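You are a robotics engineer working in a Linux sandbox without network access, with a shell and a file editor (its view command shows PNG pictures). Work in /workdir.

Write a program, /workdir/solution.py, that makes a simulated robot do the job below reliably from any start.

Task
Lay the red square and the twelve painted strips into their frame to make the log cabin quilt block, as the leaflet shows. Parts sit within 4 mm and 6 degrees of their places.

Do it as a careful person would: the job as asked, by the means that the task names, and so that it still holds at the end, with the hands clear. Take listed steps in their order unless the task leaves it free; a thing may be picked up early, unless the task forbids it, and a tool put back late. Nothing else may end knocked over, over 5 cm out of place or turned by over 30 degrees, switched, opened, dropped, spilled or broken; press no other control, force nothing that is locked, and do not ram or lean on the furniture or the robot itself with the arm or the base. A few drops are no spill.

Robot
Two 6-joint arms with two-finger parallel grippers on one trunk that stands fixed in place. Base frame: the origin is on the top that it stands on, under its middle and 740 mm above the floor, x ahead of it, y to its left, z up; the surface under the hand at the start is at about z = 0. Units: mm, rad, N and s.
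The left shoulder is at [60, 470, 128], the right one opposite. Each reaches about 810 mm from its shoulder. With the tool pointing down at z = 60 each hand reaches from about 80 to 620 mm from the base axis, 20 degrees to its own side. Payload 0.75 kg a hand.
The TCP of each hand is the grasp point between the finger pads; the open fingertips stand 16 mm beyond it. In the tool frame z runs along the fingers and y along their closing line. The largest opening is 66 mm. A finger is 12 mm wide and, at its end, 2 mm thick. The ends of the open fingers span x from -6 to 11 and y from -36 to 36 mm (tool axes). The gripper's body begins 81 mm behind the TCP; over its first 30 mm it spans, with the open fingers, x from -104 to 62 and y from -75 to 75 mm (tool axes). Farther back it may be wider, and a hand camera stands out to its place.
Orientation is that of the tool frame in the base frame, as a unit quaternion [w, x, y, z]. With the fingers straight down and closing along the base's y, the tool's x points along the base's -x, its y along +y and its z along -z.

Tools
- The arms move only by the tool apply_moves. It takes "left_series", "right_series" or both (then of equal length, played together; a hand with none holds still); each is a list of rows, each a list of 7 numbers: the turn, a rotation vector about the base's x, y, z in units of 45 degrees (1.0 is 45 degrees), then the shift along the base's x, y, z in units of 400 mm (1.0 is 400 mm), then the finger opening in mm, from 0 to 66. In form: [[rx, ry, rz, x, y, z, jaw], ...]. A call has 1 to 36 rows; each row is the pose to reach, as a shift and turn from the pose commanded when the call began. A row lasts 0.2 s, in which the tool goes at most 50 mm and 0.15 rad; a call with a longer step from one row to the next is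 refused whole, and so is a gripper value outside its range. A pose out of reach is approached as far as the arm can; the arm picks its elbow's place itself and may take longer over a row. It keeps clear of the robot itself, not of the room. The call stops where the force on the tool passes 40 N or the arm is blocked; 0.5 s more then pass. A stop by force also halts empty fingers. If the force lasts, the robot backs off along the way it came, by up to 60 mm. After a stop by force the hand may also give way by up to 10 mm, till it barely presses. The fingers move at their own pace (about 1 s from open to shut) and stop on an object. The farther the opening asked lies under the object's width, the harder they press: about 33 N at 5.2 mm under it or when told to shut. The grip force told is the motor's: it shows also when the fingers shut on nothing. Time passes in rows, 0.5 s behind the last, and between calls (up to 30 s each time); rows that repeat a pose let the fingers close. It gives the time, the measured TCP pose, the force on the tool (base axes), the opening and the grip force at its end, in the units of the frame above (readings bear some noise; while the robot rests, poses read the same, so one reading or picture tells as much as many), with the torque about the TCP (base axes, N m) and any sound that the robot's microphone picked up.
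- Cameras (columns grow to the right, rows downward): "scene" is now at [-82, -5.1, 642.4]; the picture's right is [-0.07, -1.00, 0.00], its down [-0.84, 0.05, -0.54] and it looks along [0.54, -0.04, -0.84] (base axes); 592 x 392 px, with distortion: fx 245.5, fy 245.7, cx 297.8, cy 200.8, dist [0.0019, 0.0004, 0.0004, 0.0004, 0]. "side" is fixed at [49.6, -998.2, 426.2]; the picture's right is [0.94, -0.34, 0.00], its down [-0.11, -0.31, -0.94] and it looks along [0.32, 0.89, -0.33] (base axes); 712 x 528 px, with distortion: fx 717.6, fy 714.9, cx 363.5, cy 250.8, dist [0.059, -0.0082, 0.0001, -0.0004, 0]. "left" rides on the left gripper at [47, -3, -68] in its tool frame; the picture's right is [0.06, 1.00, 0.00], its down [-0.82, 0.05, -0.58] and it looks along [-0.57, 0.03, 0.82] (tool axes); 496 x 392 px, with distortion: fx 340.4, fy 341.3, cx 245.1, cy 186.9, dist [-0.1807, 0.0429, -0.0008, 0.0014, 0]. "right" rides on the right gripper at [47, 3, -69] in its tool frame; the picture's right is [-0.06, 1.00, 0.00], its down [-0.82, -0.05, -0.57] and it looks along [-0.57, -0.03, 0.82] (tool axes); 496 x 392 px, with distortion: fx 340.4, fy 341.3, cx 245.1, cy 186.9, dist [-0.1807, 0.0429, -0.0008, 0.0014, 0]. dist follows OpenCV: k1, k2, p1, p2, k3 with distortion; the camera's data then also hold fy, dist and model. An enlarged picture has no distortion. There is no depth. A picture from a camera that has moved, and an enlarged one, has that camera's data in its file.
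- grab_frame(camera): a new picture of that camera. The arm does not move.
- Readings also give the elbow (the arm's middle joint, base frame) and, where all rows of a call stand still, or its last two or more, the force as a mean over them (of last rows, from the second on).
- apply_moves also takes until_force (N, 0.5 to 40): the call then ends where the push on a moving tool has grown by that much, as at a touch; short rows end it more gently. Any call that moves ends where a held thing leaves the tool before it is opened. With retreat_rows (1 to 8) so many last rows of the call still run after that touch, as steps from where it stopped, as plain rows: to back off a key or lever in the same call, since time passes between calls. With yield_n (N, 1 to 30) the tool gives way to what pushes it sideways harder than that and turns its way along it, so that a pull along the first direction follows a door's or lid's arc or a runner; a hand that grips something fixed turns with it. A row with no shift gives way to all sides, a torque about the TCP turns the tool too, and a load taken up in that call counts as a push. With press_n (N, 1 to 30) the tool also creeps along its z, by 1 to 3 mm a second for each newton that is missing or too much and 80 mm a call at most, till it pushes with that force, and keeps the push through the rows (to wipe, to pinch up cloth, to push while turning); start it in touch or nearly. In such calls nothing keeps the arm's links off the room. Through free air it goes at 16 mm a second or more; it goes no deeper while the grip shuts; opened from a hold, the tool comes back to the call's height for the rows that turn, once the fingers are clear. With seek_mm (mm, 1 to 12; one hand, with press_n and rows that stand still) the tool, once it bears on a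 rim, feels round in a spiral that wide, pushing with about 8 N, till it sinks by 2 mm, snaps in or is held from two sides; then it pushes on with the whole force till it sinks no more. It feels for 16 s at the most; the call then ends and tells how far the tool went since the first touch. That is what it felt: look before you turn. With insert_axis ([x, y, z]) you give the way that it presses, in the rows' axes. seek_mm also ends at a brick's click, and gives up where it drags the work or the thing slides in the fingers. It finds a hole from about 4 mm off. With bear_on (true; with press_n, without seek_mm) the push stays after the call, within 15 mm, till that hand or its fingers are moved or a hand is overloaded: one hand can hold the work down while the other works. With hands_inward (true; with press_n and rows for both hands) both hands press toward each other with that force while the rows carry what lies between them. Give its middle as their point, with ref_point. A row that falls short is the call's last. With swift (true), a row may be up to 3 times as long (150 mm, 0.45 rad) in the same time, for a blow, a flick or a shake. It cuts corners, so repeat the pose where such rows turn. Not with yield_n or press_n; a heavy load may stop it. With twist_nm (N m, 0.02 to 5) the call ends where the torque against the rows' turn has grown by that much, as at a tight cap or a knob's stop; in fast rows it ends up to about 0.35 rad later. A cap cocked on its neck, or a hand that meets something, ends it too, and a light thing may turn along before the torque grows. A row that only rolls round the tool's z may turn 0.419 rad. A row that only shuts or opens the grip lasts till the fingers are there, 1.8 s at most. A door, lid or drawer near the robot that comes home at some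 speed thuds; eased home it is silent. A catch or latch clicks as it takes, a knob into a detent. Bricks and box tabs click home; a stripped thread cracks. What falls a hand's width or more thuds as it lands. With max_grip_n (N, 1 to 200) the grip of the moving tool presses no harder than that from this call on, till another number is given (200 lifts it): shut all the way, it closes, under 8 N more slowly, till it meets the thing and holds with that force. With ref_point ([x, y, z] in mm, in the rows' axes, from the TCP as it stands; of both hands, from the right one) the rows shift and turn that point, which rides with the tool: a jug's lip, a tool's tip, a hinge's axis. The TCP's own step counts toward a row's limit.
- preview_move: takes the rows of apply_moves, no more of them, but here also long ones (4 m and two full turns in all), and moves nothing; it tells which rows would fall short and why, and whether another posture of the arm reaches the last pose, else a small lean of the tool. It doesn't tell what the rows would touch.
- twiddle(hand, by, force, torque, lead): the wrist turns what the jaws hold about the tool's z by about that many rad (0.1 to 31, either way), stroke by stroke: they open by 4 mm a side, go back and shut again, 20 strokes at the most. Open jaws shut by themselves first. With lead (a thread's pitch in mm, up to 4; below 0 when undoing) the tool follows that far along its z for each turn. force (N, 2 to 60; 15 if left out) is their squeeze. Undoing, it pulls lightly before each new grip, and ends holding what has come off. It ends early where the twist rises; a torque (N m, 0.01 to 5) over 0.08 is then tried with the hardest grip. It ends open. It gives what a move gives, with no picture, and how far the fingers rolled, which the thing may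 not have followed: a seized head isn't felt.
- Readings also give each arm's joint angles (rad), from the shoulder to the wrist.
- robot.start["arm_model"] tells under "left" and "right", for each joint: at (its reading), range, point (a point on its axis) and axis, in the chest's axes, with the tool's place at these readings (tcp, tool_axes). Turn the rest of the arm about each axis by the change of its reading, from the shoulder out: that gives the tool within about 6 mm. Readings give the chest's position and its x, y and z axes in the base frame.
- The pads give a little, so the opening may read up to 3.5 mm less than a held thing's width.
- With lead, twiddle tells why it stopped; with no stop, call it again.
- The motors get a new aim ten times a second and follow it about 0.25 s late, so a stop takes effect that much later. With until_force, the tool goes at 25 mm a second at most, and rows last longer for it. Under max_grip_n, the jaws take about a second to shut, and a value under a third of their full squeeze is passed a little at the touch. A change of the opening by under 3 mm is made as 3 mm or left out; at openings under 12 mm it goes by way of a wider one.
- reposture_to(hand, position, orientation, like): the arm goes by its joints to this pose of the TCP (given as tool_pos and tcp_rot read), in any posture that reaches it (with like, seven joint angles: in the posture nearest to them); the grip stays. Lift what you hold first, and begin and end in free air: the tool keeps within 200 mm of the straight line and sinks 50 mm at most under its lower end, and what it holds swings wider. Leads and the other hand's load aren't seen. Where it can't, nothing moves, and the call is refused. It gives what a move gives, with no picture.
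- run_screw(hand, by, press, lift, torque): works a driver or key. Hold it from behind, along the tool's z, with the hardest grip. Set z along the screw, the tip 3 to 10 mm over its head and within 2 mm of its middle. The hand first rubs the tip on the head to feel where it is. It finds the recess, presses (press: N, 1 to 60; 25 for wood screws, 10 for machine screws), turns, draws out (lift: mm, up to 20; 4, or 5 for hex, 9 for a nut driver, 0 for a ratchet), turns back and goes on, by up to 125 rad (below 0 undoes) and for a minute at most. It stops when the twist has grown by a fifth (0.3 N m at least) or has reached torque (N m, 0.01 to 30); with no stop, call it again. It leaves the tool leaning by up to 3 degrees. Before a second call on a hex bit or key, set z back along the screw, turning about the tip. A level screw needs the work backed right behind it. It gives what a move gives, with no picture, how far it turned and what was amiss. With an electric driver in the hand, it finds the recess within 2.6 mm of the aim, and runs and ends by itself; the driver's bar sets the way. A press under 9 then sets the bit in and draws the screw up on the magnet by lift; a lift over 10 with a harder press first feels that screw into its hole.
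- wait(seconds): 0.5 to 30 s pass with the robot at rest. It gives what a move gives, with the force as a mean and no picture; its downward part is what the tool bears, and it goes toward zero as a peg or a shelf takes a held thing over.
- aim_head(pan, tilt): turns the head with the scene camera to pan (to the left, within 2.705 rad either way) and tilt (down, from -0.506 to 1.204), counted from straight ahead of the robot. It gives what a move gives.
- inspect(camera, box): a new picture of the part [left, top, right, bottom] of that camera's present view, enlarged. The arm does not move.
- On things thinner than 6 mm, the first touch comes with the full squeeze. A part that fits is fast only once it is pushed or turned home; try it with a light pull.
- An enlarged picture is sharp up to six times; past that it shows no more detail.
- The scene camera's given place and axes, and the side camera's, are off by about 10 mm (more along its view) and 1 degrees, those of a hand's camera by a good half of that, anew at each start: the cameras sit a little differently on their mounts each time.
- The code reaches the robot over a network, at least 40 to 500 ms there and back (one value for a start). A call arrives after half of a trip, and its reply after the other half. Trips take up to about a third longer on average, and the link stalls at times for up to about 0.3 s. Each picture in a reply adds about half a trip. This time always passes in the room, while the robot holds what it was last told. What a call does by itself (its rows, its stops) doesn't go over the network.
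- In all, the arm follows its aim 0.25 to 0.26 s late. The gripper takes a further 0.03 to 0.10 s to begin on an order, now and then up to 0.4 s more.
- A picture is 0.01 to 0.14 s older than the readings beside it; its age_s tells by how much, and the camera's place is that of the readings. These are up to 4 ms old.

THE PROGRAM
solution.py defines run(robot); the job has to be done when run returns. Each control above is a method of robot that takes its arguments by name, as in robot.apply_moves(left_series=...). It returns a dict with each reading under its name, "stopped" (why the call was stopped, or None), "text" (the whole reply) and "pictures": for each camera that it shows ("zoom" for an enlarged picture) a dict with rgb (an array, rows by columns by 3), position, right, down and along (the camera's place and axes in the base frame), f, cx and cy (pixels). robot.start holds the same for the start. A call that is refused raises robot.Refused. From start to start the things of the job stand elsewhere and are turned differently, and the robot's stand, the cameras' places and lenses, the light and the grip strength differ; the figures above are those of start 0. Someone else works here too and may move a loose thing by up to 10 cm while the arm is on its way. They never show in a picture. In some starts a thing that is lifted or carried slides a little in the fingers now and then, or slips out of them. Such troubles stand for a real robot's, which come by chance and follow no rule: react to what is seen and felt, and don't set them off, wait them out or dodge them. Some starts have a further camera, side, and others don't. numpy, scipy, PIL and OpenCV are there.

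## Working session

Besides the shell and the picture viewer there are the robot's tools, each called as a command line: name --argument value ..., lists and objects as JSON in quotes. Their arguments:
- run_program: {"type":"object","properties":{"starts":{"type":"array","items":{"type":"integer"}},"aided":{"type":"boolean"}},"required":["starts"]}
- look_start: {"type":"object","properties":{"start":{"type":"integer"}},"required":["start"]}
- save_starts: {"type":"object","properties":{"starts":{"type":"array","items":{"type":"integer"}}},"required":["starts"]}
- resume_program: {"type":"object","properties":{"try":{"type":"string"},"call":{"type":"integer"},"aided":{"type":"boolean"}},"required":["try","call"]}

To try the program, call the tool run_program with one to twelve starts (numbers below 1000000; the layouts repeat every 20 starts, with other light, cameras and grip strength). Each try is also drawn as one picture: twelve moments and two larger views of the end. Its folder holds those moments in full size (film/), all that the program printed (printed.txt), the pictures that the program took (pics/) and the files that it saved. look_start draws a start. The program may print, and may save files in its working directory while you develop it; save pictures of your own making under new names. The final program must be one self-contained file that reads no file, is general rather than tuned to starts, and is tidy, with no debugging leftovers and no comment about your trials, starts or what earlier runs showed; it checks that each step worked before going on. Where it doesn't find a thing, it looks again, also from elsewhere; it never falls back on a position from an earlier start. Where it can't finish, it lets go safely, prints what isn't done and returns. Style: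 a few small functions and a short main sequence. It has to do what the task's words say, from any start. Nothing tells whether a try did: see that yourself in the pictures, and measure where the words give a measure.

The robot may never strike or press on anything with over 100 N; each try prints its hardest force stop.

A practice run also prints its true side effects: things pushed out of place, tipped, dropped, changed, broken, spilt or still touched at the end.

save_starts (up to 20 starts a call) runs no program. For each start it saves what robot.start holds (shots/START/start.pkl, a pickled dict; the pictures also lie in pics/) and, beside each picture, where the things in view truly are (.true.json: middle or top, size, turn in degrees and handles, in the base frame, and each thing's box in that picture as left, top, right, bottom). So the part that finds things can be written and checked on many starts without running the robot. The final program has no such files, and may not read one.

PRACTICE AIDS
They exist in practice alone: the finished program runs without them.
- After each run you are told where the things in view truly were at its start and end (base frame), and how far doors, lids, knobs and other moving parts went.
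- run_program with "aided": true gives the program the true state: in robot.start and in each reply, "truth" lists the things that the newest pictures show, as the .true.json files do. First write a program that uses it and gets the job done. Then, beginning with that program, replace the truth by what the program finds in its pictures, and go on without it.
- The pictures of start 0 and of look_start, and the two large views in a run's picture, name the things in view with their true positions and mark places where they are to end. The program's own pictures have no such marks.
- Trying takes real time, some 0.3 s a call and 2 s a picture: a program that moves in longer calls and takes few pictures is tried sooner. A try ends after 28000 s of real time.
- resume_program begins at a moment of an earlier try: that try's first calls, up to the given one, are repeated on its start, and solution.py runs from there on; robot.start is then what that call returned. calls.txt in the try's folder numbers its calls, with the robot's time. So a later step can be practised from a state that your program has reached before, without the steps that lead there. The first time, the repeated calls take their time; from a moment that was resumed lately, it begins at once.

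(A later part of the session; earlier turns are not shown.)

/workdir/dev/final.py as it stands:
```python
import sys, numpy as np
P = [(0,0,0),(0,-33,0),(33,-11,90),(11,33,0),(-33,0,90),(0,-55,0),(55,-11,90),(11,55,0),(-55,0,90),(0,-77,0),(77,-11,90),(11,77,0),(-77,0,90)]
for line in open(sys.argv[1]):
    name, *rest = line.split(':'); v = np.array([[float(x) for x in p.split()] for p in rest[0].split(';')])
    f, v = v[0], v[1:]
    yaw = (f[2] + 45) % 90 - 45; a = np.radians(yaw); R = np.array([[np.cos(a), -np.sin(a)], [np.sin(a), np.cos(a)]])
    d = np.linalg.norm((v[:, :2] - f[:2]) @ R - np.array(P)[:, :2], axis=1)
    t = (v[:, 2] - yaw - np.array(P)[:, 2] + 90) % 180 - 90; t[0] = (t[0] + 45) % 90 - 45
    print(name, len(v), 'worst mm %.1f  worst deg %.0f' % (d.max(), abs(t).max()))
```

View /workdir/pics/leaf.png

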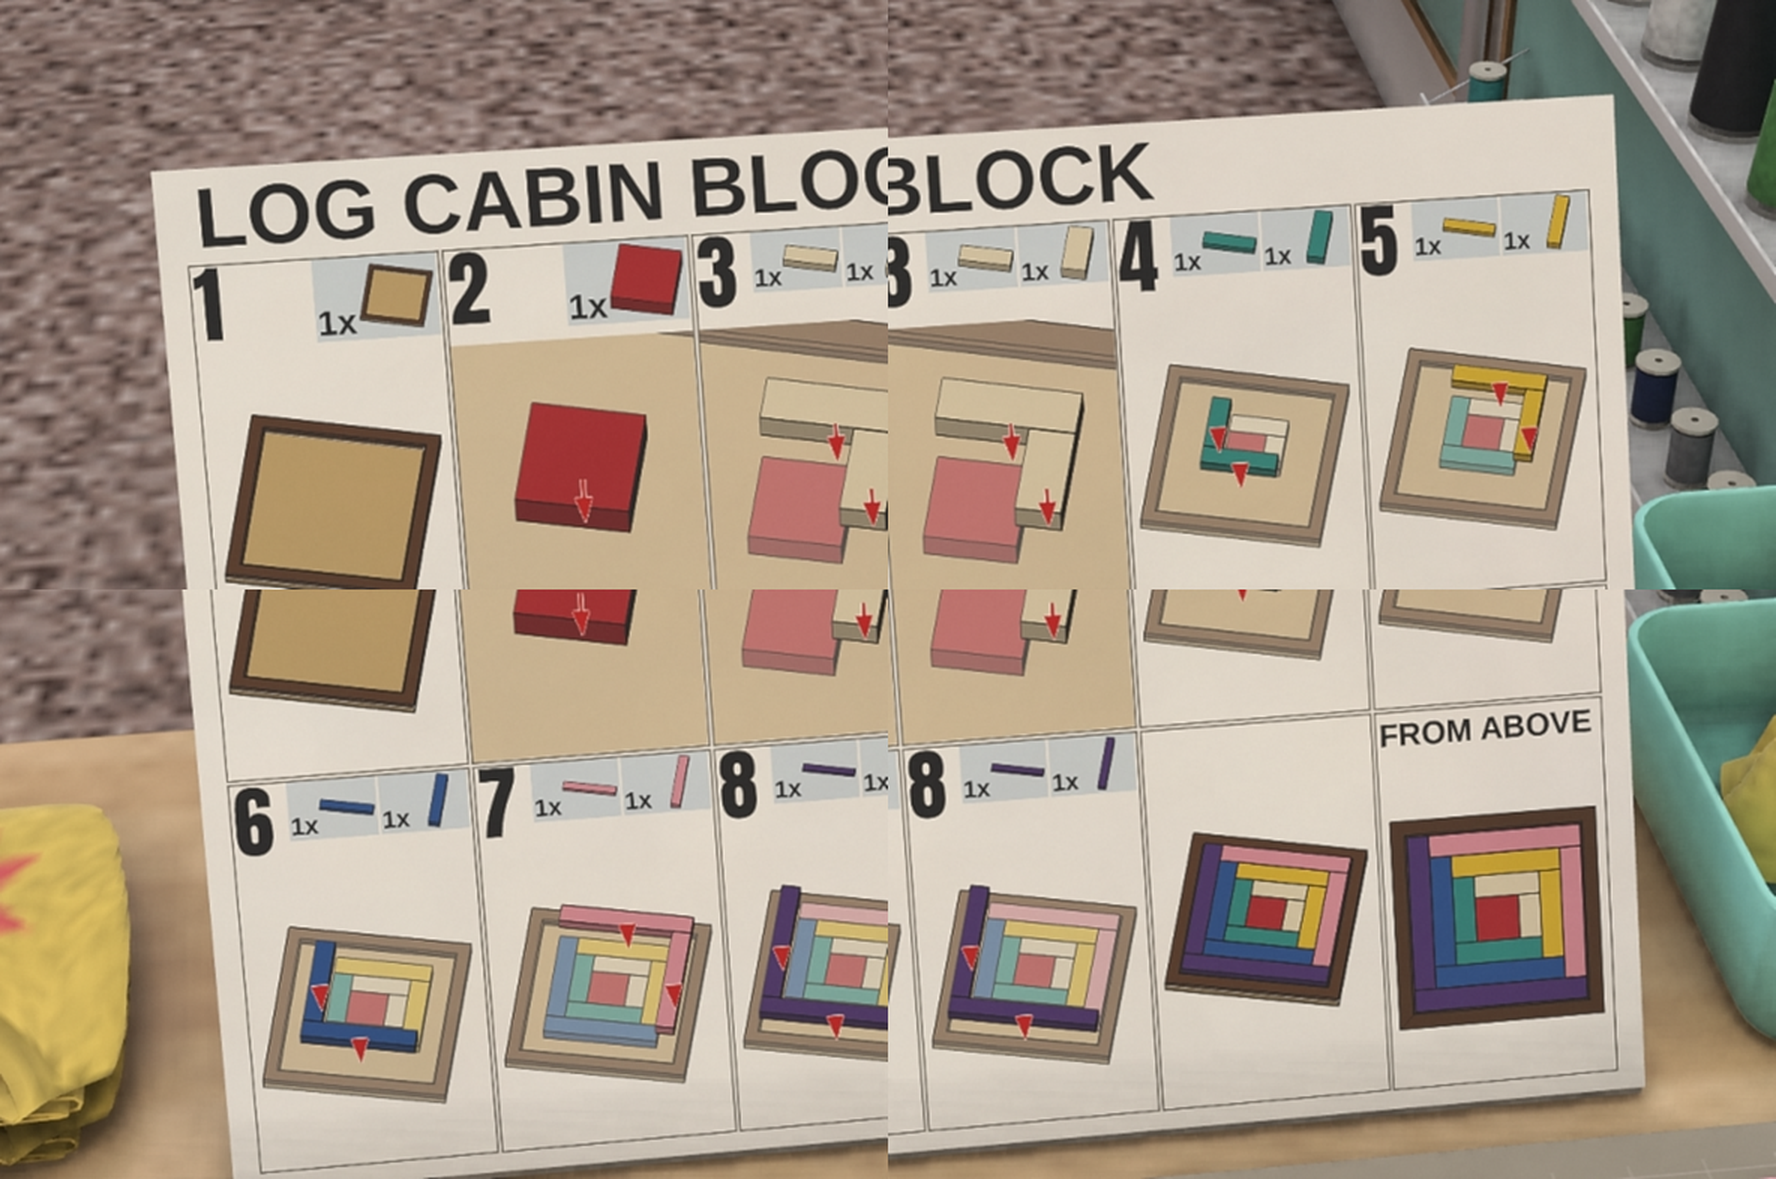

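View /workdir/runs/022_start901/pics/478_zoom.png

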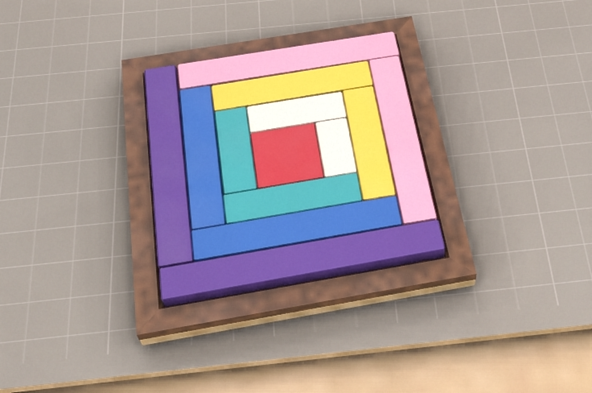

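run_program --starts '[910,911,912,913,914,915,916,917,918,919]'

```text
start 910: the program ran to its end; ended at 842 s after 413 calls; force stops 0; side effects: none; picture: runs/023_start910/film.png
truly, at the start (base frame, mm): quilt block frame middle [390.0, -90.0, 23.0], turned 90.0 degrees; center square middle [190.0, 203.0, 21.0], turned -129.0 degrees; short cream strip middle [266.0, -234.0, 21.0], turned 52.0 degrees; long cream strip middle [290.0, 262.0, 21.0], turned -6.0 degrees; short teal strip middle [257.0, -412.0, 21.0], turned 80.0 degrees; long teal strip middle [473.0, -521.0, 21.0], turned -61.0 degrees; short yellow strip middle [319.0, 117.0, 21.0], turned -157.0 degrees; long yellow strip middle [330.0, -299.0, 21.0], turned 82.0 degrees; short blue strip middle [541.0, -21.0, 21.0], turned -76.0 degrees; long blue strip middle [440.0, -370.0, 21.0], turned -178.0 degrees; short pink strip middle [440.0, 190.0, 21.0], turned -179.0 degrees; long pink strip middle [450.0, -315.0, 21.0], turned 179.0 degrees; short purple strip middle [485.0, 132.0, 21.0], turned 6.0 degrees; long purple strip middle [405.0, -425.0, 21.0], turned 179.0 degrees; barn quilt project board middle [375.0, -90.0, 7.0], turned -90.0 degrees; red cloth weight middle [663.0, 238.0, 50.0], turned 90.0 degrees
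truly, at the end (base frame, mm): quilt block frame middle [390.0, -91.0, 23.0], turned 90.0 degrees; center square middle [390.0, -91.0, 32.0], turned -180.0 degrees; short cream strip middle [390.0, -123.0, 32.0], turned 0.0 degrees; long cream strip middle [423.0, -102.0, 32.0], turned -90.0 degrees; short teal strip middle [401.0, -58.0, 32.0], turned -180.0 degrees; long teal strip middle [357.0, -91.0, 32.0], turned 90.0 degrees; short yellow strip middle [390.0, -146.0, 32.0], turned 0.0 degrees; long yellow strip middle [445.0, -102.0, 32.0], turned 90.0 degrees; short blue strip middle [401.0, -36.0, 32.0], turned 0.0 degrees; long blue strip middle [336.0, -91.0, 32.0], turned -90.0 degrees; short pink strip middle [391.0, -168.0, 32.0], turned 0.0 degrees; long pink strip middle [467.0, -102.0, 32.0], turned -90.0 degrees; short purple strip middle [402.0, -14.0, 32.0], turned 180.0 degrees; long purple strip middle [313.0, -90.0, 32.0], turned -90.0 degrees; barn quilt project board middle [375.0, -90.0, 7.0], turned -90.0 degrees
truly, parts that move: dress form turns from 0 (shut) to 360 (open) degrees: -0 at the start, -0 to -0 on the way, -0 at the end
The block is laid.

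start 911: the program ran to its end; ended at 823 s after 462 calls; force stops 0; side effects: none; picture: runs/023_start911/film.png
truly, at the start (base frame, mm): quilt block frame middle [424.0, -116.0, 23.0], turned 173.0 degrees; center square middle [222.0, 70.0, 21.0], turned -15.0 degrees; short cream strip middle [190.0, -76.0, 21.0], turned 86.0 degrees; long cream strip middle [225.0, 255.0, 21.0], turned -139.0 degrees; short teal strip middle [216.0, -214.0, 21.0], turned 40.0 degrees; long teal strip middle [527.0, -441.0, 21.0], turned 103.0 degrees; short yellow strip middle [397.0, 57.0, 21.0], turned -136.0 degrees; long yellow strip middle [376.0, -275.0, 21.0], turned 10.0 degrees; short blue strip middle [449.0, 193.0, 21.0], turned 131.0 degrees; long blue strip middle [345.0, -374.0, 21.0], turned -168.0 degrees; short pink strip middle [535.0, 183.0, 21.0], turned -105.0 degrees; long pink strip middle [420.0, -542.0, 16.0], turned -11.0 degrees; short purple strip middle [327.0, 333.0, 21.0], turned -117.0 degrees; long purple strip middle [405.0, -425.0, 21.0], turned 179.0 degrees; barn quilt project board middle [375.0, -90.0, 7.0], turned -90.0 degrees; log cabin leaflet middle [692.0, -98.0, 133.0], turned -87.0 degrees
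truly, at the end (base frame, mm): quilt block frame middle [424.0, -116.0, 23.0], turned 173.0 degrees; center square middle [424.0, -116.0, 32.0], turned -7.0 degrees; short cream strip middle [420.0, -148.0, 32.0], turned -7.0 degrees; long cream strip middle [455.0, -131.0, 32.0], turned -97.0 degrees; short teal strip middle [439.0, -85.0, 32.0], turned -7.0 degrees; long teal strip middle [392.0, -113.0, 32.0], turned -97.0 degrees; short yellow strip middle [418.0, -171.0, 32.0], turned 174.0 degrees; long yellow strip middle [477.0, -133.0, 32.0], turned 83.0 degrees; short blue strip middle [442.0, -63.0, 32.0], turned -7.0 degrees; long blue strip middle [370.0, -111.0, 32.0], turned -97.0 degrees; short pink strip middle [416.0, -193.0, 32.0], turned 174.0 degrees; long pink strip middle [500.0, -136.0, 32.0], turned 84.0 degrees; short purple strip middle [444.0, -41.0, 32.0], turned 173.0 degrees; long purple strip middle [348.0, -108.0, 32.0], turned -97.0 degrees; barn quilt project board middle [375.0, -90.0, 7.0], turned -90.0 degrees
truly, parts that move: dress form turns from 0 (shut) to 360 (open) degrees: -0 at the start, -0 to -0 on the way, -0 at the end
The block is laid.

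start 912: the program ran to its end; ended at 808 s after 449 calls; force stops 0; side effects: none; picture: runs/023_start912/film.png
truly, at the start (base frame, mm): quilt block frame middle [392.0, -42.0, 23.0], turned 90.0 degrees; center square middle [227.0, 59.0, 21.0], turned 6.0 degrees; short cream strip middle [243.0, -139.0, 21.0], turned -95.0 degrees; long cream strip middle [190.0, 180.0, 21.0], turned -73.0 degrees; short teal strip middle [271.0, -265.0, 21.0], turned 133.0 degrees; long teal strip middle [493.0, -453.0, 21.0], turned 107.0 degrees; short yellow strip middle [370.0, 117.0, 21.0], turned 155.0 degrees; long yellow strip middle [478.0, -215.0, 21.0], turned -174.0 degrees; short blue strip middle [435.0, 184.0, 21.0], turned -178.0 degrees; long blue strip middle [444.0, -321.0, 21.0], turned -178.0 degrees; short pink strip middle [535.0, 216.0, 21.0], turned 80.0 degrees; long pink strip middle [453.0, -266.0, 21.0], turned 179.0 degrees; short purple strip middle [346.0, 365.0, 21.0], turned -98.0 degrees; long purple strip middle [409.0, -377.0, 21.0], turned 179.0 degrees; barn quilt project board middle [377.0, -42.0, 7.0], turned -90.0 degrees; log cabin leaflet middle [710.0, -41.0, 133.0], turned -96.0 degrees
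truly, at the end (base frame, mm): quilt block frame middle [392.0, -43.0, 23.0], turned 90.0 degrees; center square middle [392.0, -43.0, 32.0], turned 0.0 degrees; short cream strip middle [392.0, -76.0, 32.0], turned -180.0 degrees; long cream strip middle [425.0, -53.0, 32.0], turned 90.0 degrees; short teal strip middle [403.0, -10.0, 32.0], turned -180.0 degrees; long teal strip middle [359.0, -43.0, 32.0], turned -90.0 degrees; short yellow strip middle [393.0, -98.0, 32.0], turned 1.0 degrees; long yellow strip middle [447.0, -54.0, 32.0], turned 91.0 degrees; short blue strip middle [403.0, 12.0, 32.0], turned 0.0 degrees; long blue strip middle [338.0, -44.0, 32.0], turned -90.0 degrees; short pink strip middle [393.0, -120.0, 32.0], turned 0.0 degrees; long pink strip middle [470.0, -54.0, 32.0], turned -90.0 degrees; short purple strip middle [403.0, 35.0, 32.0], turned 0.0 degrees; long purple strip middle [316.0, -43.0, 32.0], turned -90.0 degrees
The block is laid.

start 913: the program ran to its end; ended at 763 s after 424 calls; force stops 0; side effects: none; picture: runs/023_start913/film.png
truly, at the start (base frame, mm): quilt block frame middle [390.0, -90.0, 23.0], turned 90.0 degrees; center square middle [210.0, 197.0, 21.0], turned 78.0 degrees; short cream strip middle [209.0, -175.0, 21.0], turned -166.0 degrees; long cream strip middle [217.0, 117.0, 21.0], turned 112.0 degrees; short teal strip middle [191.0, -313.0, 21.0], turned -171.0 degrees; long teal strip middle [397.0, -526.0, 21.0], turned -57.0 degrees; short yellow strip middle [476.0, 121.0, 21.0], turned 49.0 degrees; long yellow strip middle [522.0, -6.0, 21.0], turned 88.0 degrees; short blue strip middle [322.0, 188.0, 21.0], turned 175.0 degrees; long blue strip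 middle [440.0, -370.0, 21.0], turned -178.0 degrees; short pink strip middle [501.0, 253.0, 21.0], turned 30.0 degrees; long pink strip middle [450.0, -315.0, 21.0], turned 179.0 degrees; short purple strip middle [333.0, 264.0, 21.0], turned -173.0 degrees; long purple strip middle [330.0, -468.0, 21.0], turned -94.0 degrees; barn quilt project board middle [375.0, -90.0, 7.0], turned -90.0 degrees; red cloth weight middle [663.0, 238.0, 50.0], turned 90.0 degrees
truly, at the end (base frame, mm): quilt block frame middle [390.0, -91.0, 23.0], turned 90.0 degrees; center square middle [390.0, -91.0, 32.0], turned 90.0 degrees; short cream strip middle [390.0, -124.0, 32.0], turned -180.0 degrees; long cream strip middle [423.0, -102.0, 32.0], turned 90.0 degrees; short teal strip middle [401.0, -58.0, 32.0], turned 180.0 degrees; long teal strip middle [358.0, -91.0, 32.0], turned 90.0 degrees; short yellow strip middle [391.0, -146.0, 32.0], turned 0.0 degrees; long yellow strip middle [445.0, -102.0, 32.0], turned 90.0 degrees; short blue strip middle [402.0, -37.0, 32.0], turned 0.0 degrees; long blue strip middle [336.0, -91.0, 32.0], turned -90.0 degrees; short pink strip middle [391.0, -168.0, 32.0], turned -180.0 degrees; long pink strip middle [468.0, -102.0, 32.0], turned -90.0 degrees; short purple strip middle [402.0, -14.0, 32.0], turned 0.0 degrees; long purple strip middle [314.0, -91.0, 32.0], turned -90.0 degrees; barn quilt project board middle [375.0, -90.0, 7.0], turned -90.0 degrees
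truly, parts that move: dress form turns from 0 (shut) to 360 (open) degrees: -0 at the start, -0 to -0 on the way, -0 at the end
the long cream strip is held too low to be let go beside the block
The block is laid.

start 914: the program ran to its end; ended at 736 s after 418 calls; force stops 0; side effects: none; picture: runs/023_start914/film.png
truly, at the start (base frame, mm): quilt block frame middle [388.0, -103.0, 23.0], turned 92.0 degrees; center square middle [194.0, -143.0, 21.0], turned -40.0 degrees; short cream strip middle [240.0, -326.0, 21.0], turned -12.0 degrees; long cream strip middle [251.0, 244.0, 21.0], turned 179.0 degrees; short teal strip middle [277.0, -437.0, 21.0], turned -94.0 degrees; long teal strip middle [490.0, -518.0, 21.0], turned -169.0 degrees; short yellow strip middle [428.0, 68.0, 21.0], turned 179.0 degrees; long yellow strip middle [458.0, -273.0, 21.0], turned -160.0 degrees; short blue strip middle [430.0, 211.0, 21.0], turned -114.0 degrees; long blue strip middle [445.0, -381.0, 21.0], turned -177.0 degrees; short pink strip middle [521.0, 181.0, 21.0], turned -92.0 degrees; long pink strip middle [454.0, -326.0, 21.0], turned -180.0 degrees; short purple strip middle [382.0, 287.0, 21.0], turned -178.0 degrees; long purple strip middle [412.0, -437.0, 21.0], turned -180.0 degrees; barn quilt project board middle [373.0, -103.0, 7.0], turned -88.0 degrees; red cloth weight middle [663.0, 238.0, 50.0], turned 90.0 degrees
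truly, at the end (base frame, mm): quilt block frame middle [388.0, -103.0, 23.0], turned 92.0 degrees; center square middle [388.0, -104.0, 32.0], turned 2.0 degrees; short cream strip middle [389.0, -136.0, 32.0], turned 2.0 degrees; long cream strip middle [421.0, -114.0, 32.0], turned 92.0 degrees; short teal strip middle [398.0, -71.0, 32.0], turned -179.0 degrees; long teal strip middle [355.0, -104.0, 32.0], turned -88.0 degrees; short yellow strip middle [390.0, -158.0, 32.0], turned 1.0 degrees; long yellow strip middle [443.0, -113.0, 32.0], turned -88.0 degrees; short blue strip middle [398.0, -49.0, 32.0], turned -179.0 degrees; long blue strip middle [334.0, -105.0, 32.0], turned -88.0 degrees; short pink strip middle [391.0, -181.0, 32.0], turned -179.0 degrees; long pink strip middle [466.0, -113.0, 32.0], turned -88.0 degrees; short purple strip middle [397.0, -26.0, 32.0], turned 1.0 degrees; long purple strip middle [312.0, -105.0, 32.0], turned -88.0 degrees; barn quilt project board middle [373.0, -103.0, 7.0], turned -88.0 degrees
truly, parts that move: dress form turns from 0 (shut) to 360 (open) degrees: -0 at the start, -0 to -0 on the way, -0 at the end
The block is laid.

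start 915: the program ran to its end; ended at 963 s after 510 calls; force stops 0; side effects: none; picture: runs/023_start915/film.png
truly, at the start (base frame, mm): quilt block frame middle [411.0, -83.0, 23.0], turned 82.0 degrees; center square middle [181.0, 56.0, 19.0], turned 81.0 degrees; short cream strip middle [225.0, -259.0, 21.0], turned 64.0 degrees; long cream strip middle [235.0, 195.0, 21.0], turned 28.0 degrees; short teal strip middle [234.0, -333.0, 21.0], turned -180.0 degrees; long teal strip middle [438.0, -536.0, 19.0], turned -123.0 degrees; short yellow strip middle [509.0, 75.0, 21.0], turned -156.0 degrees; long yellow strip middle [508.0, -230.0, 21.0], turned -179.0 degrees; short blue strip middle [435.0, 135.0, 21.0], turned -178.0 degrees; long blue strip middle [489.0, -379.0, 21.0], turned 178.0 degrees; short pink strip middle [506.0, 241.0, 21.0], turned 28.0 degrees; long pink strip middle [419.0, -319.0, 21.0], turned -11.0 degrees; short purple strip middle [328.0, 274.0, 21.0], turned -88.0 degrees; long purple strip middle [405.0, -425.0, 21.0], turned 179.0 degrees; barn quilt project board middle [375.0, -90.0, 7.0], turned -90.0 degrees; log cabin leaflet middle [722.0, -97.0, 133.0], turned -94.0 degrees
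truly, at the end (base frame, mm): quilt block frame middle [411.0, -83.0, 23.0], turned 82.0 degrees; center square middle [411.0, -83.0, 32.0], turned 172.0 degrees; short cream strip middle [407.0, -115.0, 32.0], turned -8.0 degrees; long cream strip middle [442.0, -98.0, 32.0], turned -98.0 degrees; short teal strip middle [426.0, -52.0, 32.0], turned 172.0 degrees; long teal strip middle [379.0, -79.0, 32.0], turned -98.0 degrees; short yellow strip middle [404.0, -138.0, 32.0], turned -8.0 degrees; long yellow strip middle [464.0, -102.0, 32.0], turned -98.0 degrees; short blue strip middle [430.0, -31.0, 32.0], turned 172.0 degrees; long blue strip middle [357.0, -76.0, 32.0], turned -98.0 degrees; short pink strip middle [401.0, -160.0, 32.0], turned -8.0 degrees; long pink strip middle [486.0, -105.0, 32.0], turned -98.0 degrees; short purple strip middle [433.0, -8.0, 32.0], turned -8.0 degrees; long purple strip middle [335.0, -72.0, 32.0], turned -98.0 degrees; barn quilt project board middle [375.0, -90.0, 7.0], turned -90.0 degrees; dress form middle [650.0, 620.0, 424.0], turned to -0.0 degrees (shut 0.0, open 360.0)
truly, parts that move: dress form turns from 0 (shut) to 360 (open) degrees: -0 at the start, -0 to -0 on the way, -0 at the end
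the right arm stopped: stopped in row 8 (right hand): the held thing left the tool; the commanded pose is now the measured one
the left arm stopped: stopped in row 6 (left hand): the held thing left the tool; the commanded pose is now the measured one
The block is laid.

start 916: the program ran to its end; ended at 660 s after 379 calls; force stops 0; side effects: none; picture: runs/023_start916/film.png
truly, at the start (base frame, mm): quilt block frame middle [339.0, -86.0, 23.0], turned 163.0 degrees; center square middle [290.0, 234.0, 21.0], turned 38.0 degrees; short cream strip middle [242.0, -341.0, 21.0], turned -172.0 degrees; long cream strip middle [186.0, 86.0, 21.0], turned 0.0 degrees; short teal strip middle [269.0, -395.0, 21.0], turned 7.0 degrees; long teal strip middle [375.0, -514.0, 21.0], turned -91.0 degrees; short yellow strip middle [527.0, 68.0, 21.0], turned -157.0 degrees; long yellow strip middle [435.0, -260.0, 21.0], turned 180.0 degrees; short blue strip middle [435.0, 135.0, 21.0], turned -178.0 degrees; long blue strip middle [440.0, -370.0, 21.0], turned -178.0 degrees; short pink strip middle [407.0, 257.0, 21.0], turned -173.0 degrees; long pink strip middle [450.0, -315.0, 21.0], turned 179.0 degrees; short purple strip middle [395.0, 300.0, 21.0], turned -180.0 degrees; long purple strip middle [405.0, -425.0, 21.0], turned 179.0 degrees; barn quilt project board middle [375.0, -90.0, 7.0], turned -90.0 degrees; red cloth weight middle [663.0, 238.0, 50.0], turned 90.0 degrees
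truly, at the end (base frame, mm): quilt block frame middle [339.0, -86.0, 23.0], turned 163.0 degrees; center square middle [339.0, -86.0, 32.0], turned 164.0 degrees; short cream strip middle [330.0, -118.0, 32.0], turned 164.0 degrees; long cream strip middle [367.0, -106.0, 32.0], turned -107.0 degrees; short teal strip middle [359.0, -58.0, 32.0], turned -16.0 degrees; long teal strip middle [308.0, -76.0, 32.0], turned 73.0 degrees; short yellow strip middle [324.0, -139.0, 32.0], turned 163.0 degrees; long yellow strip middle [389.0, -113.0, 32.0], turned -106.0 degrees; short blue strip middle [366.0, -37.0, 32.0], turned 163.0 degrees; long blue strip middle [287.0, -70.0, 32.0], turned -107.0 degrees; short pink strip middle [318.0, -160.0, 32.0], turned -17.0 degrees; long pink strip middle [410.0, -119.0, 32.0], turned -107.0 degrees; short purple strip middle [372.0, -16.0, 32.0], turned 163.0 degrees; long purple strip middle [265.0, -63.0, 32.0], turned -107.0 degrees; barn quilt project board middle [375.0, -90.0, 7.0], turned -90.0 degrees
truly, parts that move: dress form turns from 0 (shut) to 360 (open) degrees: -0 at the start, -0 to -0 on the way, -0 at the end
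The block is laid.

start 917: the program ran to its end; ended at 750 s after 426 calls; force stops 0; side effects: none; picture: runs/023_start917/film.png
truly, at the start (base frame, mm): quilt block frame middle [390.0, 10.0, 23.0], turned 90.0 degrees; center square middle [220.0, 322.0, 21.0], turned -130.0 degrees; short cream strip middle [245.0, -117.0, 21.0], turned 129.0 degrees; long cream strip middle [217.0, 216.0, 21.0], turned 93.0 degrees; short teal strip middle [186.0, -54.0, 21.0], turned -109.0 degrees; long teal strip middle [321.0, -328.0, 21.0], turned -146.0 degrees; short yellow strip middle [528.0, 34.0, 21.0], turned -76.0 degrees; long yellow strip middle [381.0, -154.0, 21.0], turned -169.0 degrees; short blue strip middle [435.0, 235.0, 21.0], turned -178.0 degrees; long blue strip middle [469.0, -303.0, 21.0], turned -175.0 degrees; short pink strip middle [440.0, 290.0, 21.0], turned -179.0 degrees; long pink strip middle [410.0, -223.0, 21.0], turned -178.0 degrees; short purple strip middle [395.0, 400.0, 21.0], turned -180.0 degrees; long purple strip middle [452.0, -440.0, 17.0], turned -10.0 degrees; barn quilt project board middle [375.0, 10.0, 7.0], turned -90.0 degrees
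truly, at the end (base frame, mm): quilt block frame middle [390.0, 10.0, 23.0], turned 90.0 degrees; center square middle [390.0, 10.0, 32.0], turned -180.0 degrees; short cream strip middle [390.0, -23.0, 32.0], turned 0.0 degrees; long cream strip middle [423.0, -1.0, 32.0], turned 90.0 degrees; short teal strip middle [401.0, 43.0, 32.0], turned 0.0 degrees; long teal strip middle [357.0, 10.0, 32.0], turned -90.0 degrees; short yellow strip middle [390.0, -45.0, 32.0], turned 0.0 degrees; long yellow strip middle [445.0, -1.0, 32.0], turned -90.0 degrees; short blue strip middle [401.0, 64.0, 32.0], turned -180.0 degrees; long blue strip middle [336.0, 10.0, 32.0], turned -90.0 degrees; short pink strip middle [391.0, -67.0, 32.0], turned 0.0 degrees; long pink strip middle [467.0, -1.0, 32.0], turned 90.0 degrees; short purple strip middle [402.0, 87.0, 32.0], turned 180.0 degrees; long purple strip middle [313.0, 11.0, 32.0], turned 90.0 degrees; loom shuttle middle [630.0, -693.0, 109.0], turned -90.0 degrees; red cloth weight middle [663.0, 338.0, 50.0], turned 90.0 degrees
The block is laid.

start 918: the program ran to its end; ended at 712 s after 398 calls; force stops 0; side effects: none; picture: runs/023_start918/film.png
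truly, at the start (base frame, mm): quilt block frame middle [390.0, -90.0, 23.0], turned 90.0 degrees; center square middle [288.0, 132.0, 21.0], turned 141.0 degrees; short cream strip middle [210.0, -381.0, 21.0], turned -32.0 degrees; long cream strip middle [214.0, 236.0, 21.0], turned -148.0 degrees; short teal strip middle [214.0, -322.0, 21.0], turned 13.0 degrees; long teal strip middle [439.0, -444.0, 21.0], turned -58.0 degrees; short yellow strip middle [314.0, 49.0, 21.0], turned -173.0 degrees; long yellow strip middle [434.0, -229.0, 21.0], turned 6.0 degrees; short blue strip middle [435.0, 135.0, 21.0], turned -178.0 degrees; long blue strip middle [440.0, -370.0, 21.0], turned -178.0 degrees; short pink strip middle [398.0, 211.0, 21.0], turned -8.0 degrees; long pink strip middle [450.0, -315.0, 21.0], turned 179.0 degrees; short purple strip middle [327.0, 342.0, 21.0], turned 60.0 degrees; long purple strip middle [333.0, -521.0, 21.0], turned 1.0 degrees; barn quilt project board middle [375.0, -90.0, 7.0], turned -90.0 degrees; red cloth weight middle [663.0, 238.0, 50.0], turned 90.0 degrees
truly, at the end (base frame, mm): quilt block frame middle [390.0, -90.0, 23.0], turned 90.0 degrees; center square middle [390.0, -90.0, 32.0], turned 0.0 degrees; short cream strip middle [390.0, -123.0, 32.0], turned 0.0 degrees; long cream strip middle [423.0, -101.0, 32.0], turned -90.0 degrees; short teal strip middle [401.0, -57.0, 32.0], turned 0.0 degrees; long teal strip middle [357.0, -90.0, 32.0], turned 90.0 degrees; short yellow strip middle [391.0, -145.0, 32.0], turned 180.0 degrees; long yellow strip middle [445.0, -101.0, 32.0], turned 90.0 degrees; short blue strip middle [401.0, -36.0, 32.0], turned 0.0 degrees; long blue strip middle [336.0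, -91.0, 32.0], turned -90.0 degrees; short pink strip middle [391.0, -167.0, 32.0], turned 180.0 degrees; long pink strip middle [468.0, -101.0, 32.0], turned -90.0 degrees; short purple strip middle [401.0, -14.0, 32.0], turned -180.0 degrees; long purple strip middle [313.0, -90.0, 32.0], turned 90.0 degrees; barn quilt project board middle [375.0, -90.0, 7.0], turned -90.0 degrees
truly, parts that move: dress form turns from 0 (shut) to 360 (open) degrees: -0 at the start, -0 to -0 on the way, -0 at the end
The block is laid.

start 919: the program ran to its end; ended at 958 s after 444 calls; force stops 0; side effects: none; picture: runs/023_start919/film.png
truly, at the start (base frame, mm): quilt block frame middle [390.0, -90.0, 23.0], turned 90.0 degrees; center square middle [244.0, 291.0, 21.0], turned -44.0 degrees; short cream strip middle [220.0, -232.0, 21.0], turned -13.0 degrees; long cream strip middle [253.0, 96.0, 21.0], turned -144.0 degrees; short teal strip middle [290.0, -247.0, 21.0], turned -174.0 degrees; long teal strip middle [387.0, -499.0, 21.0], turned 44.0 degrees; short yellow strip middle [329.0, 97.0, 21.0], turned 103.0 degrees; long yellow strip middle [435.0, -260.0, 21.0], turned 180.0 degrees; short blue strip middle [435.0, 135.0, 21.0], turned -178.0 degrees; long blue strip middle [440.0, -370.0, 21.0], turned -178.0 degrees; short pink strip middle [550.0, 92.0, 21.0], turned -91.0 degrees; long pink strip middle [450.0, -315.0, 21.0], turned 179.0 degrees; short purple strip middle [376.0, 275.0, 21.0], turned 180.0 degrees; long purple strip middle [405.0, -425.0, 21.0], turned 179.0 degrees; barn quilt project board middle [375.0, -90.0, 7.0], turned -90.0 degrees; red cloth weight middle [663.0, 238.0, 50.0], turned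 90.0 degrees
truly, at the end (base frame, mm): quilt block frame middle [390.0, -90.0, 23.0], turned 90.0 degrees; center square middle [390.0, -90.0, 32.0], turned -90.0 degrees; short cream strip middle [390.0, -123.0, 32.0], turned 0.0 degrees; long cream strip middle [423.0, -101.0, 32.0], turned -90.0 degrees; short teal strip middle [401.0, -57.0, 32.0], turned -180.0 degrees; long teal strip middle [357.0, -90.0, 32.0], turned 90.0 degrees; short yellow strip middle [391.0, -145.0, 32.0], turned 0.0 degrees; long yellow strip middle [445.0, -101.0, 32.0], turned -90.0 degrees; short blue strip middle [401.0, -35.0, 32.0], turned -180.0 degrees; long blue strip middle [336.0, -90.0, 32.0], turned -90.0 degrees; short pink strip middle [391.0, -167.0, 32.0], turned 180.0 degrees; long pink strip middle [468.0, -101.0, 32.0], turned -90.0 degrees; short purple strip middle [402.0, -13.0, 32.0], turned 180.0 degrees; long purple strip middle [313.0, -89.0, 32.0], turned -90.0 degrees; barn quilt project board middle [375.0, -90.0, 7.0], turned -90.0 degrees
truly, parts that move: dress form turns from 0 (shut) to 360 (open) degrees: -0 at the start, -0 to -0 on the way, -0 at the end
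the right arm stopped: stopped in row 8 (right hand): the held thing left the tool; the commanded pose is now the measured one
The block is laid.
```

```bash
cd /workdir && cat > dev/e023.txt <<'EOF'
910: 390 -91 90;390 -91 -180;390 -123 0;423 -102 -90;401 -58 -180;357 -91 90;390 -146 0;445 -102 90;401 -36 0;336 -91 -90;391 -168 0;467 -102 -90;402 -14 180;313 -90 -90
911: 424 -116 173;424 -116 -7;420 -148 -7;455 -131 -97;439 -85 -7;392 -113 -97;418 -171 174;477 -133 83;442 -63 -7;370 -111 -97;416 -193 174;500 -136 84;444 -41 173;348 -108 -97
912: 392 -43 90;392 -43 0;392 -76 -180;425 -53 90;403 -10 -180;359 -43 -90;393 -98 1;447 -54 91;403 12 0;338 -44 -90;393 -120 0;470 -54 -90;403 35 0;316 -43 -90
913: 390 -91 90;390 -91 90;390 -124 -180;423 -102 90;401 -58 180;358 -91 90;391 -146 0;445 -102 90;402 -37 0;336 -91 -90;391 -168 -180;468 -102 -90;402 -14 0;314 -91 -90
914: 388 -103 92;388 -104 2;389 -136 2;421 -114 92;398 -71 -179;355 -104 -88;390 -158 1;443 -113 -88;398 -49 -179;334 -105 -88;391 -181 -179;466 -113 -88;397 -26 1;312 -105 -88
915: 411 -83 82;411 -83 172;407 -115 -8;442 -98 -98;426 -52 172;379 -79 -98;404 -138 -8;464 -102 -98;430 -31 172;357 -76 -98;401 -160 -8;486 -105 -98;433 -8 -8;335 -72 -98
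916: 339 -86 163;339 -86 164;330 -118 164;367 -106 -107;359 -58 -16;308 -76 73;324 -139 163;389 -113 -106;366 -37 163;287 -70 -107;318 -160 -17;410 -119 -107;372 -16 163;265 -63 -107
917: 390 10 90;390 10 -180;390 -23 0;423 -1 90;401 43 0;357 10 -90;390 -45 0;445 -1 -90;401 64 -180;336 10 -90;391 -67 0;467 -1 90;402 87 180;313 11 90
918: 390 -90 90;390 -90 0;390 -123 0;423 -101 -90;401 -57 0;357 -90 90;391 -145 180;445 -101 90;401 -36 0;336 -91 -90;391 -167 180;468 -101 -90;401 -14 -180;313 -90 90
919: 390 -90 90;390 -90 -90;390 -123 0;423 -101 -90;401 -57 -180;357 -90 90;391 -145 0;445 -101 -90;401 -35 -180;336 -90 -90;391 -167 180;468 -101 -90;402 -13 180;313 -89 -90
EOF
python dev/final.py dev/e023.txt; cmp solution.py src/main.py && cmp solution.py runs/023_start919/solution.py && echo same
python - <<'EOF'
import glob, cv2, numpy as np
ims=[]
for d in sorted(glob.glob('runs/022_*')+glob.glob('runs/023_*')):
    f=sorted(glob.glob(d+'/pics/*_zoom.png'))[-1]
    im=cv2.resize(cv2.imread(f),(355,235)); cv2.putText(im,d[-3:],(5,20),0,.7,(0,0,0),2); ims.append(im)
cv2.imwrite('pics/ends.png',np.vstack([np.hstack(ims[i:i+5]) for i in range(0,20,5)]))
EOF
```

```text
910 13 worst mm 1.0  worst deg 0
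911 13 worst mm 1.8  worst deg 1
912 13 worst mm 1.4  worst deg 1
913 13 worst mm 1.4  worst deg 0
914 13 worst mm 1.8  worst deg 1
915 13 worst mm 1.0  worst deg 0
916 13 worst mm 1.6  worst deg 1
917 13 worst mm 1.0  worst deg 0
918 13 worst mm 1.4  worst deg 0
919 13 worst mm 1.0  worst deg 0
same
```

View /workdir/pics/ends.png

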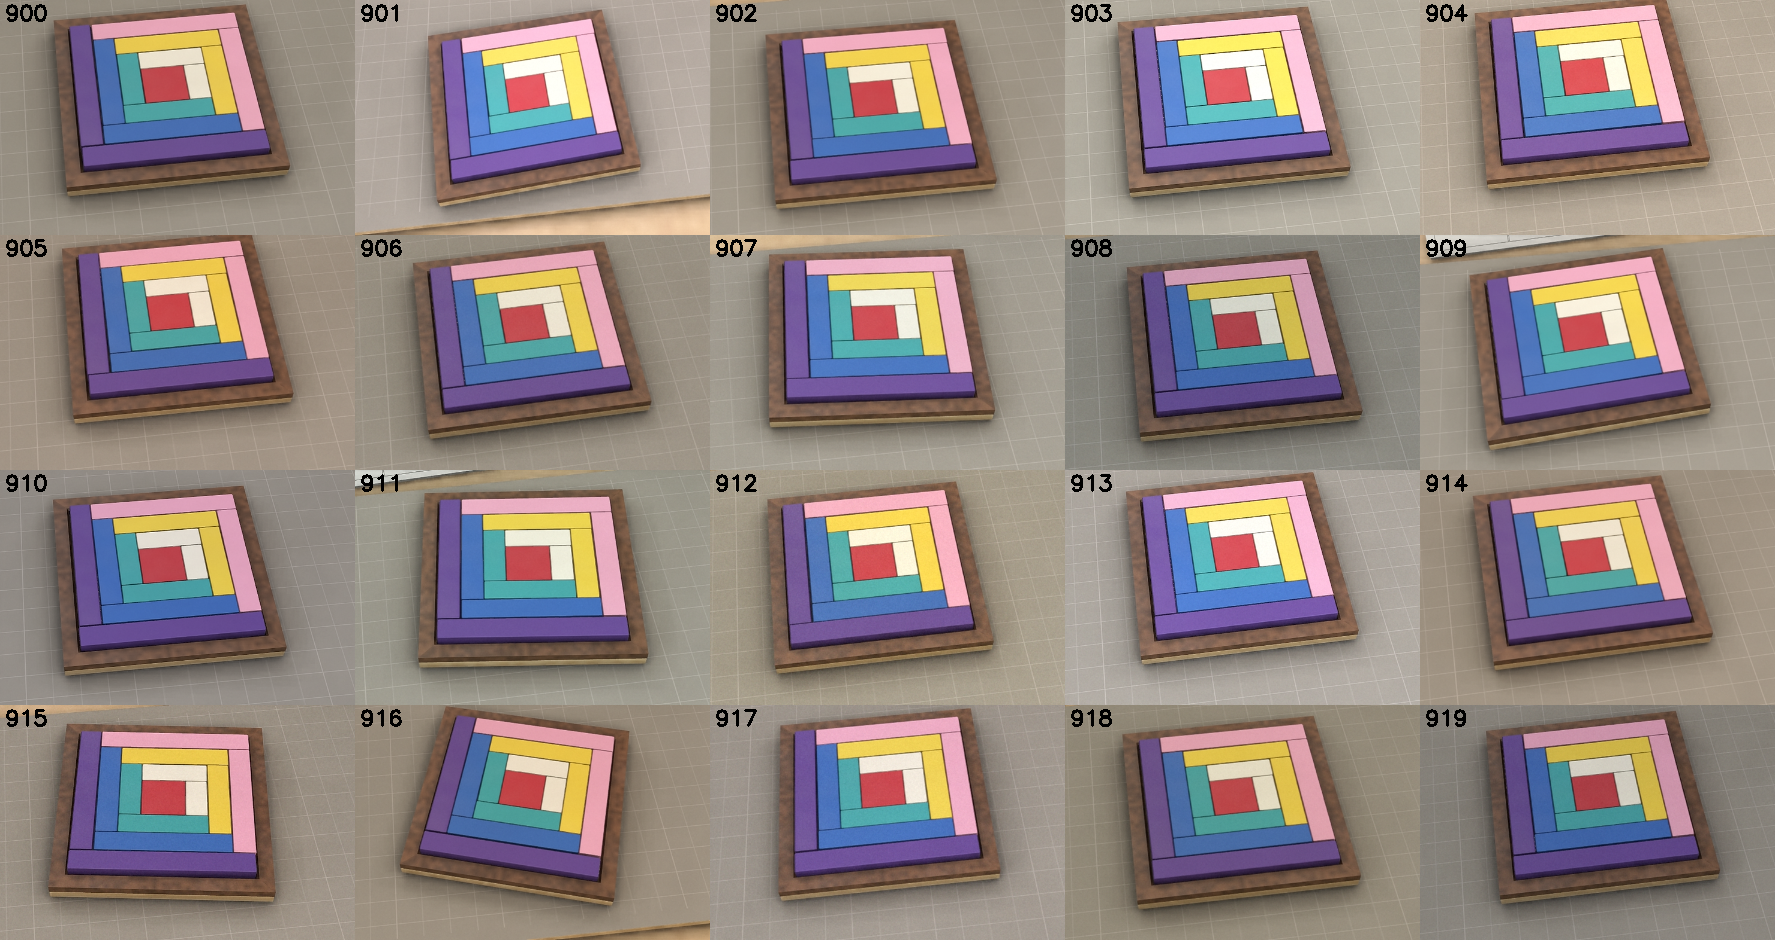

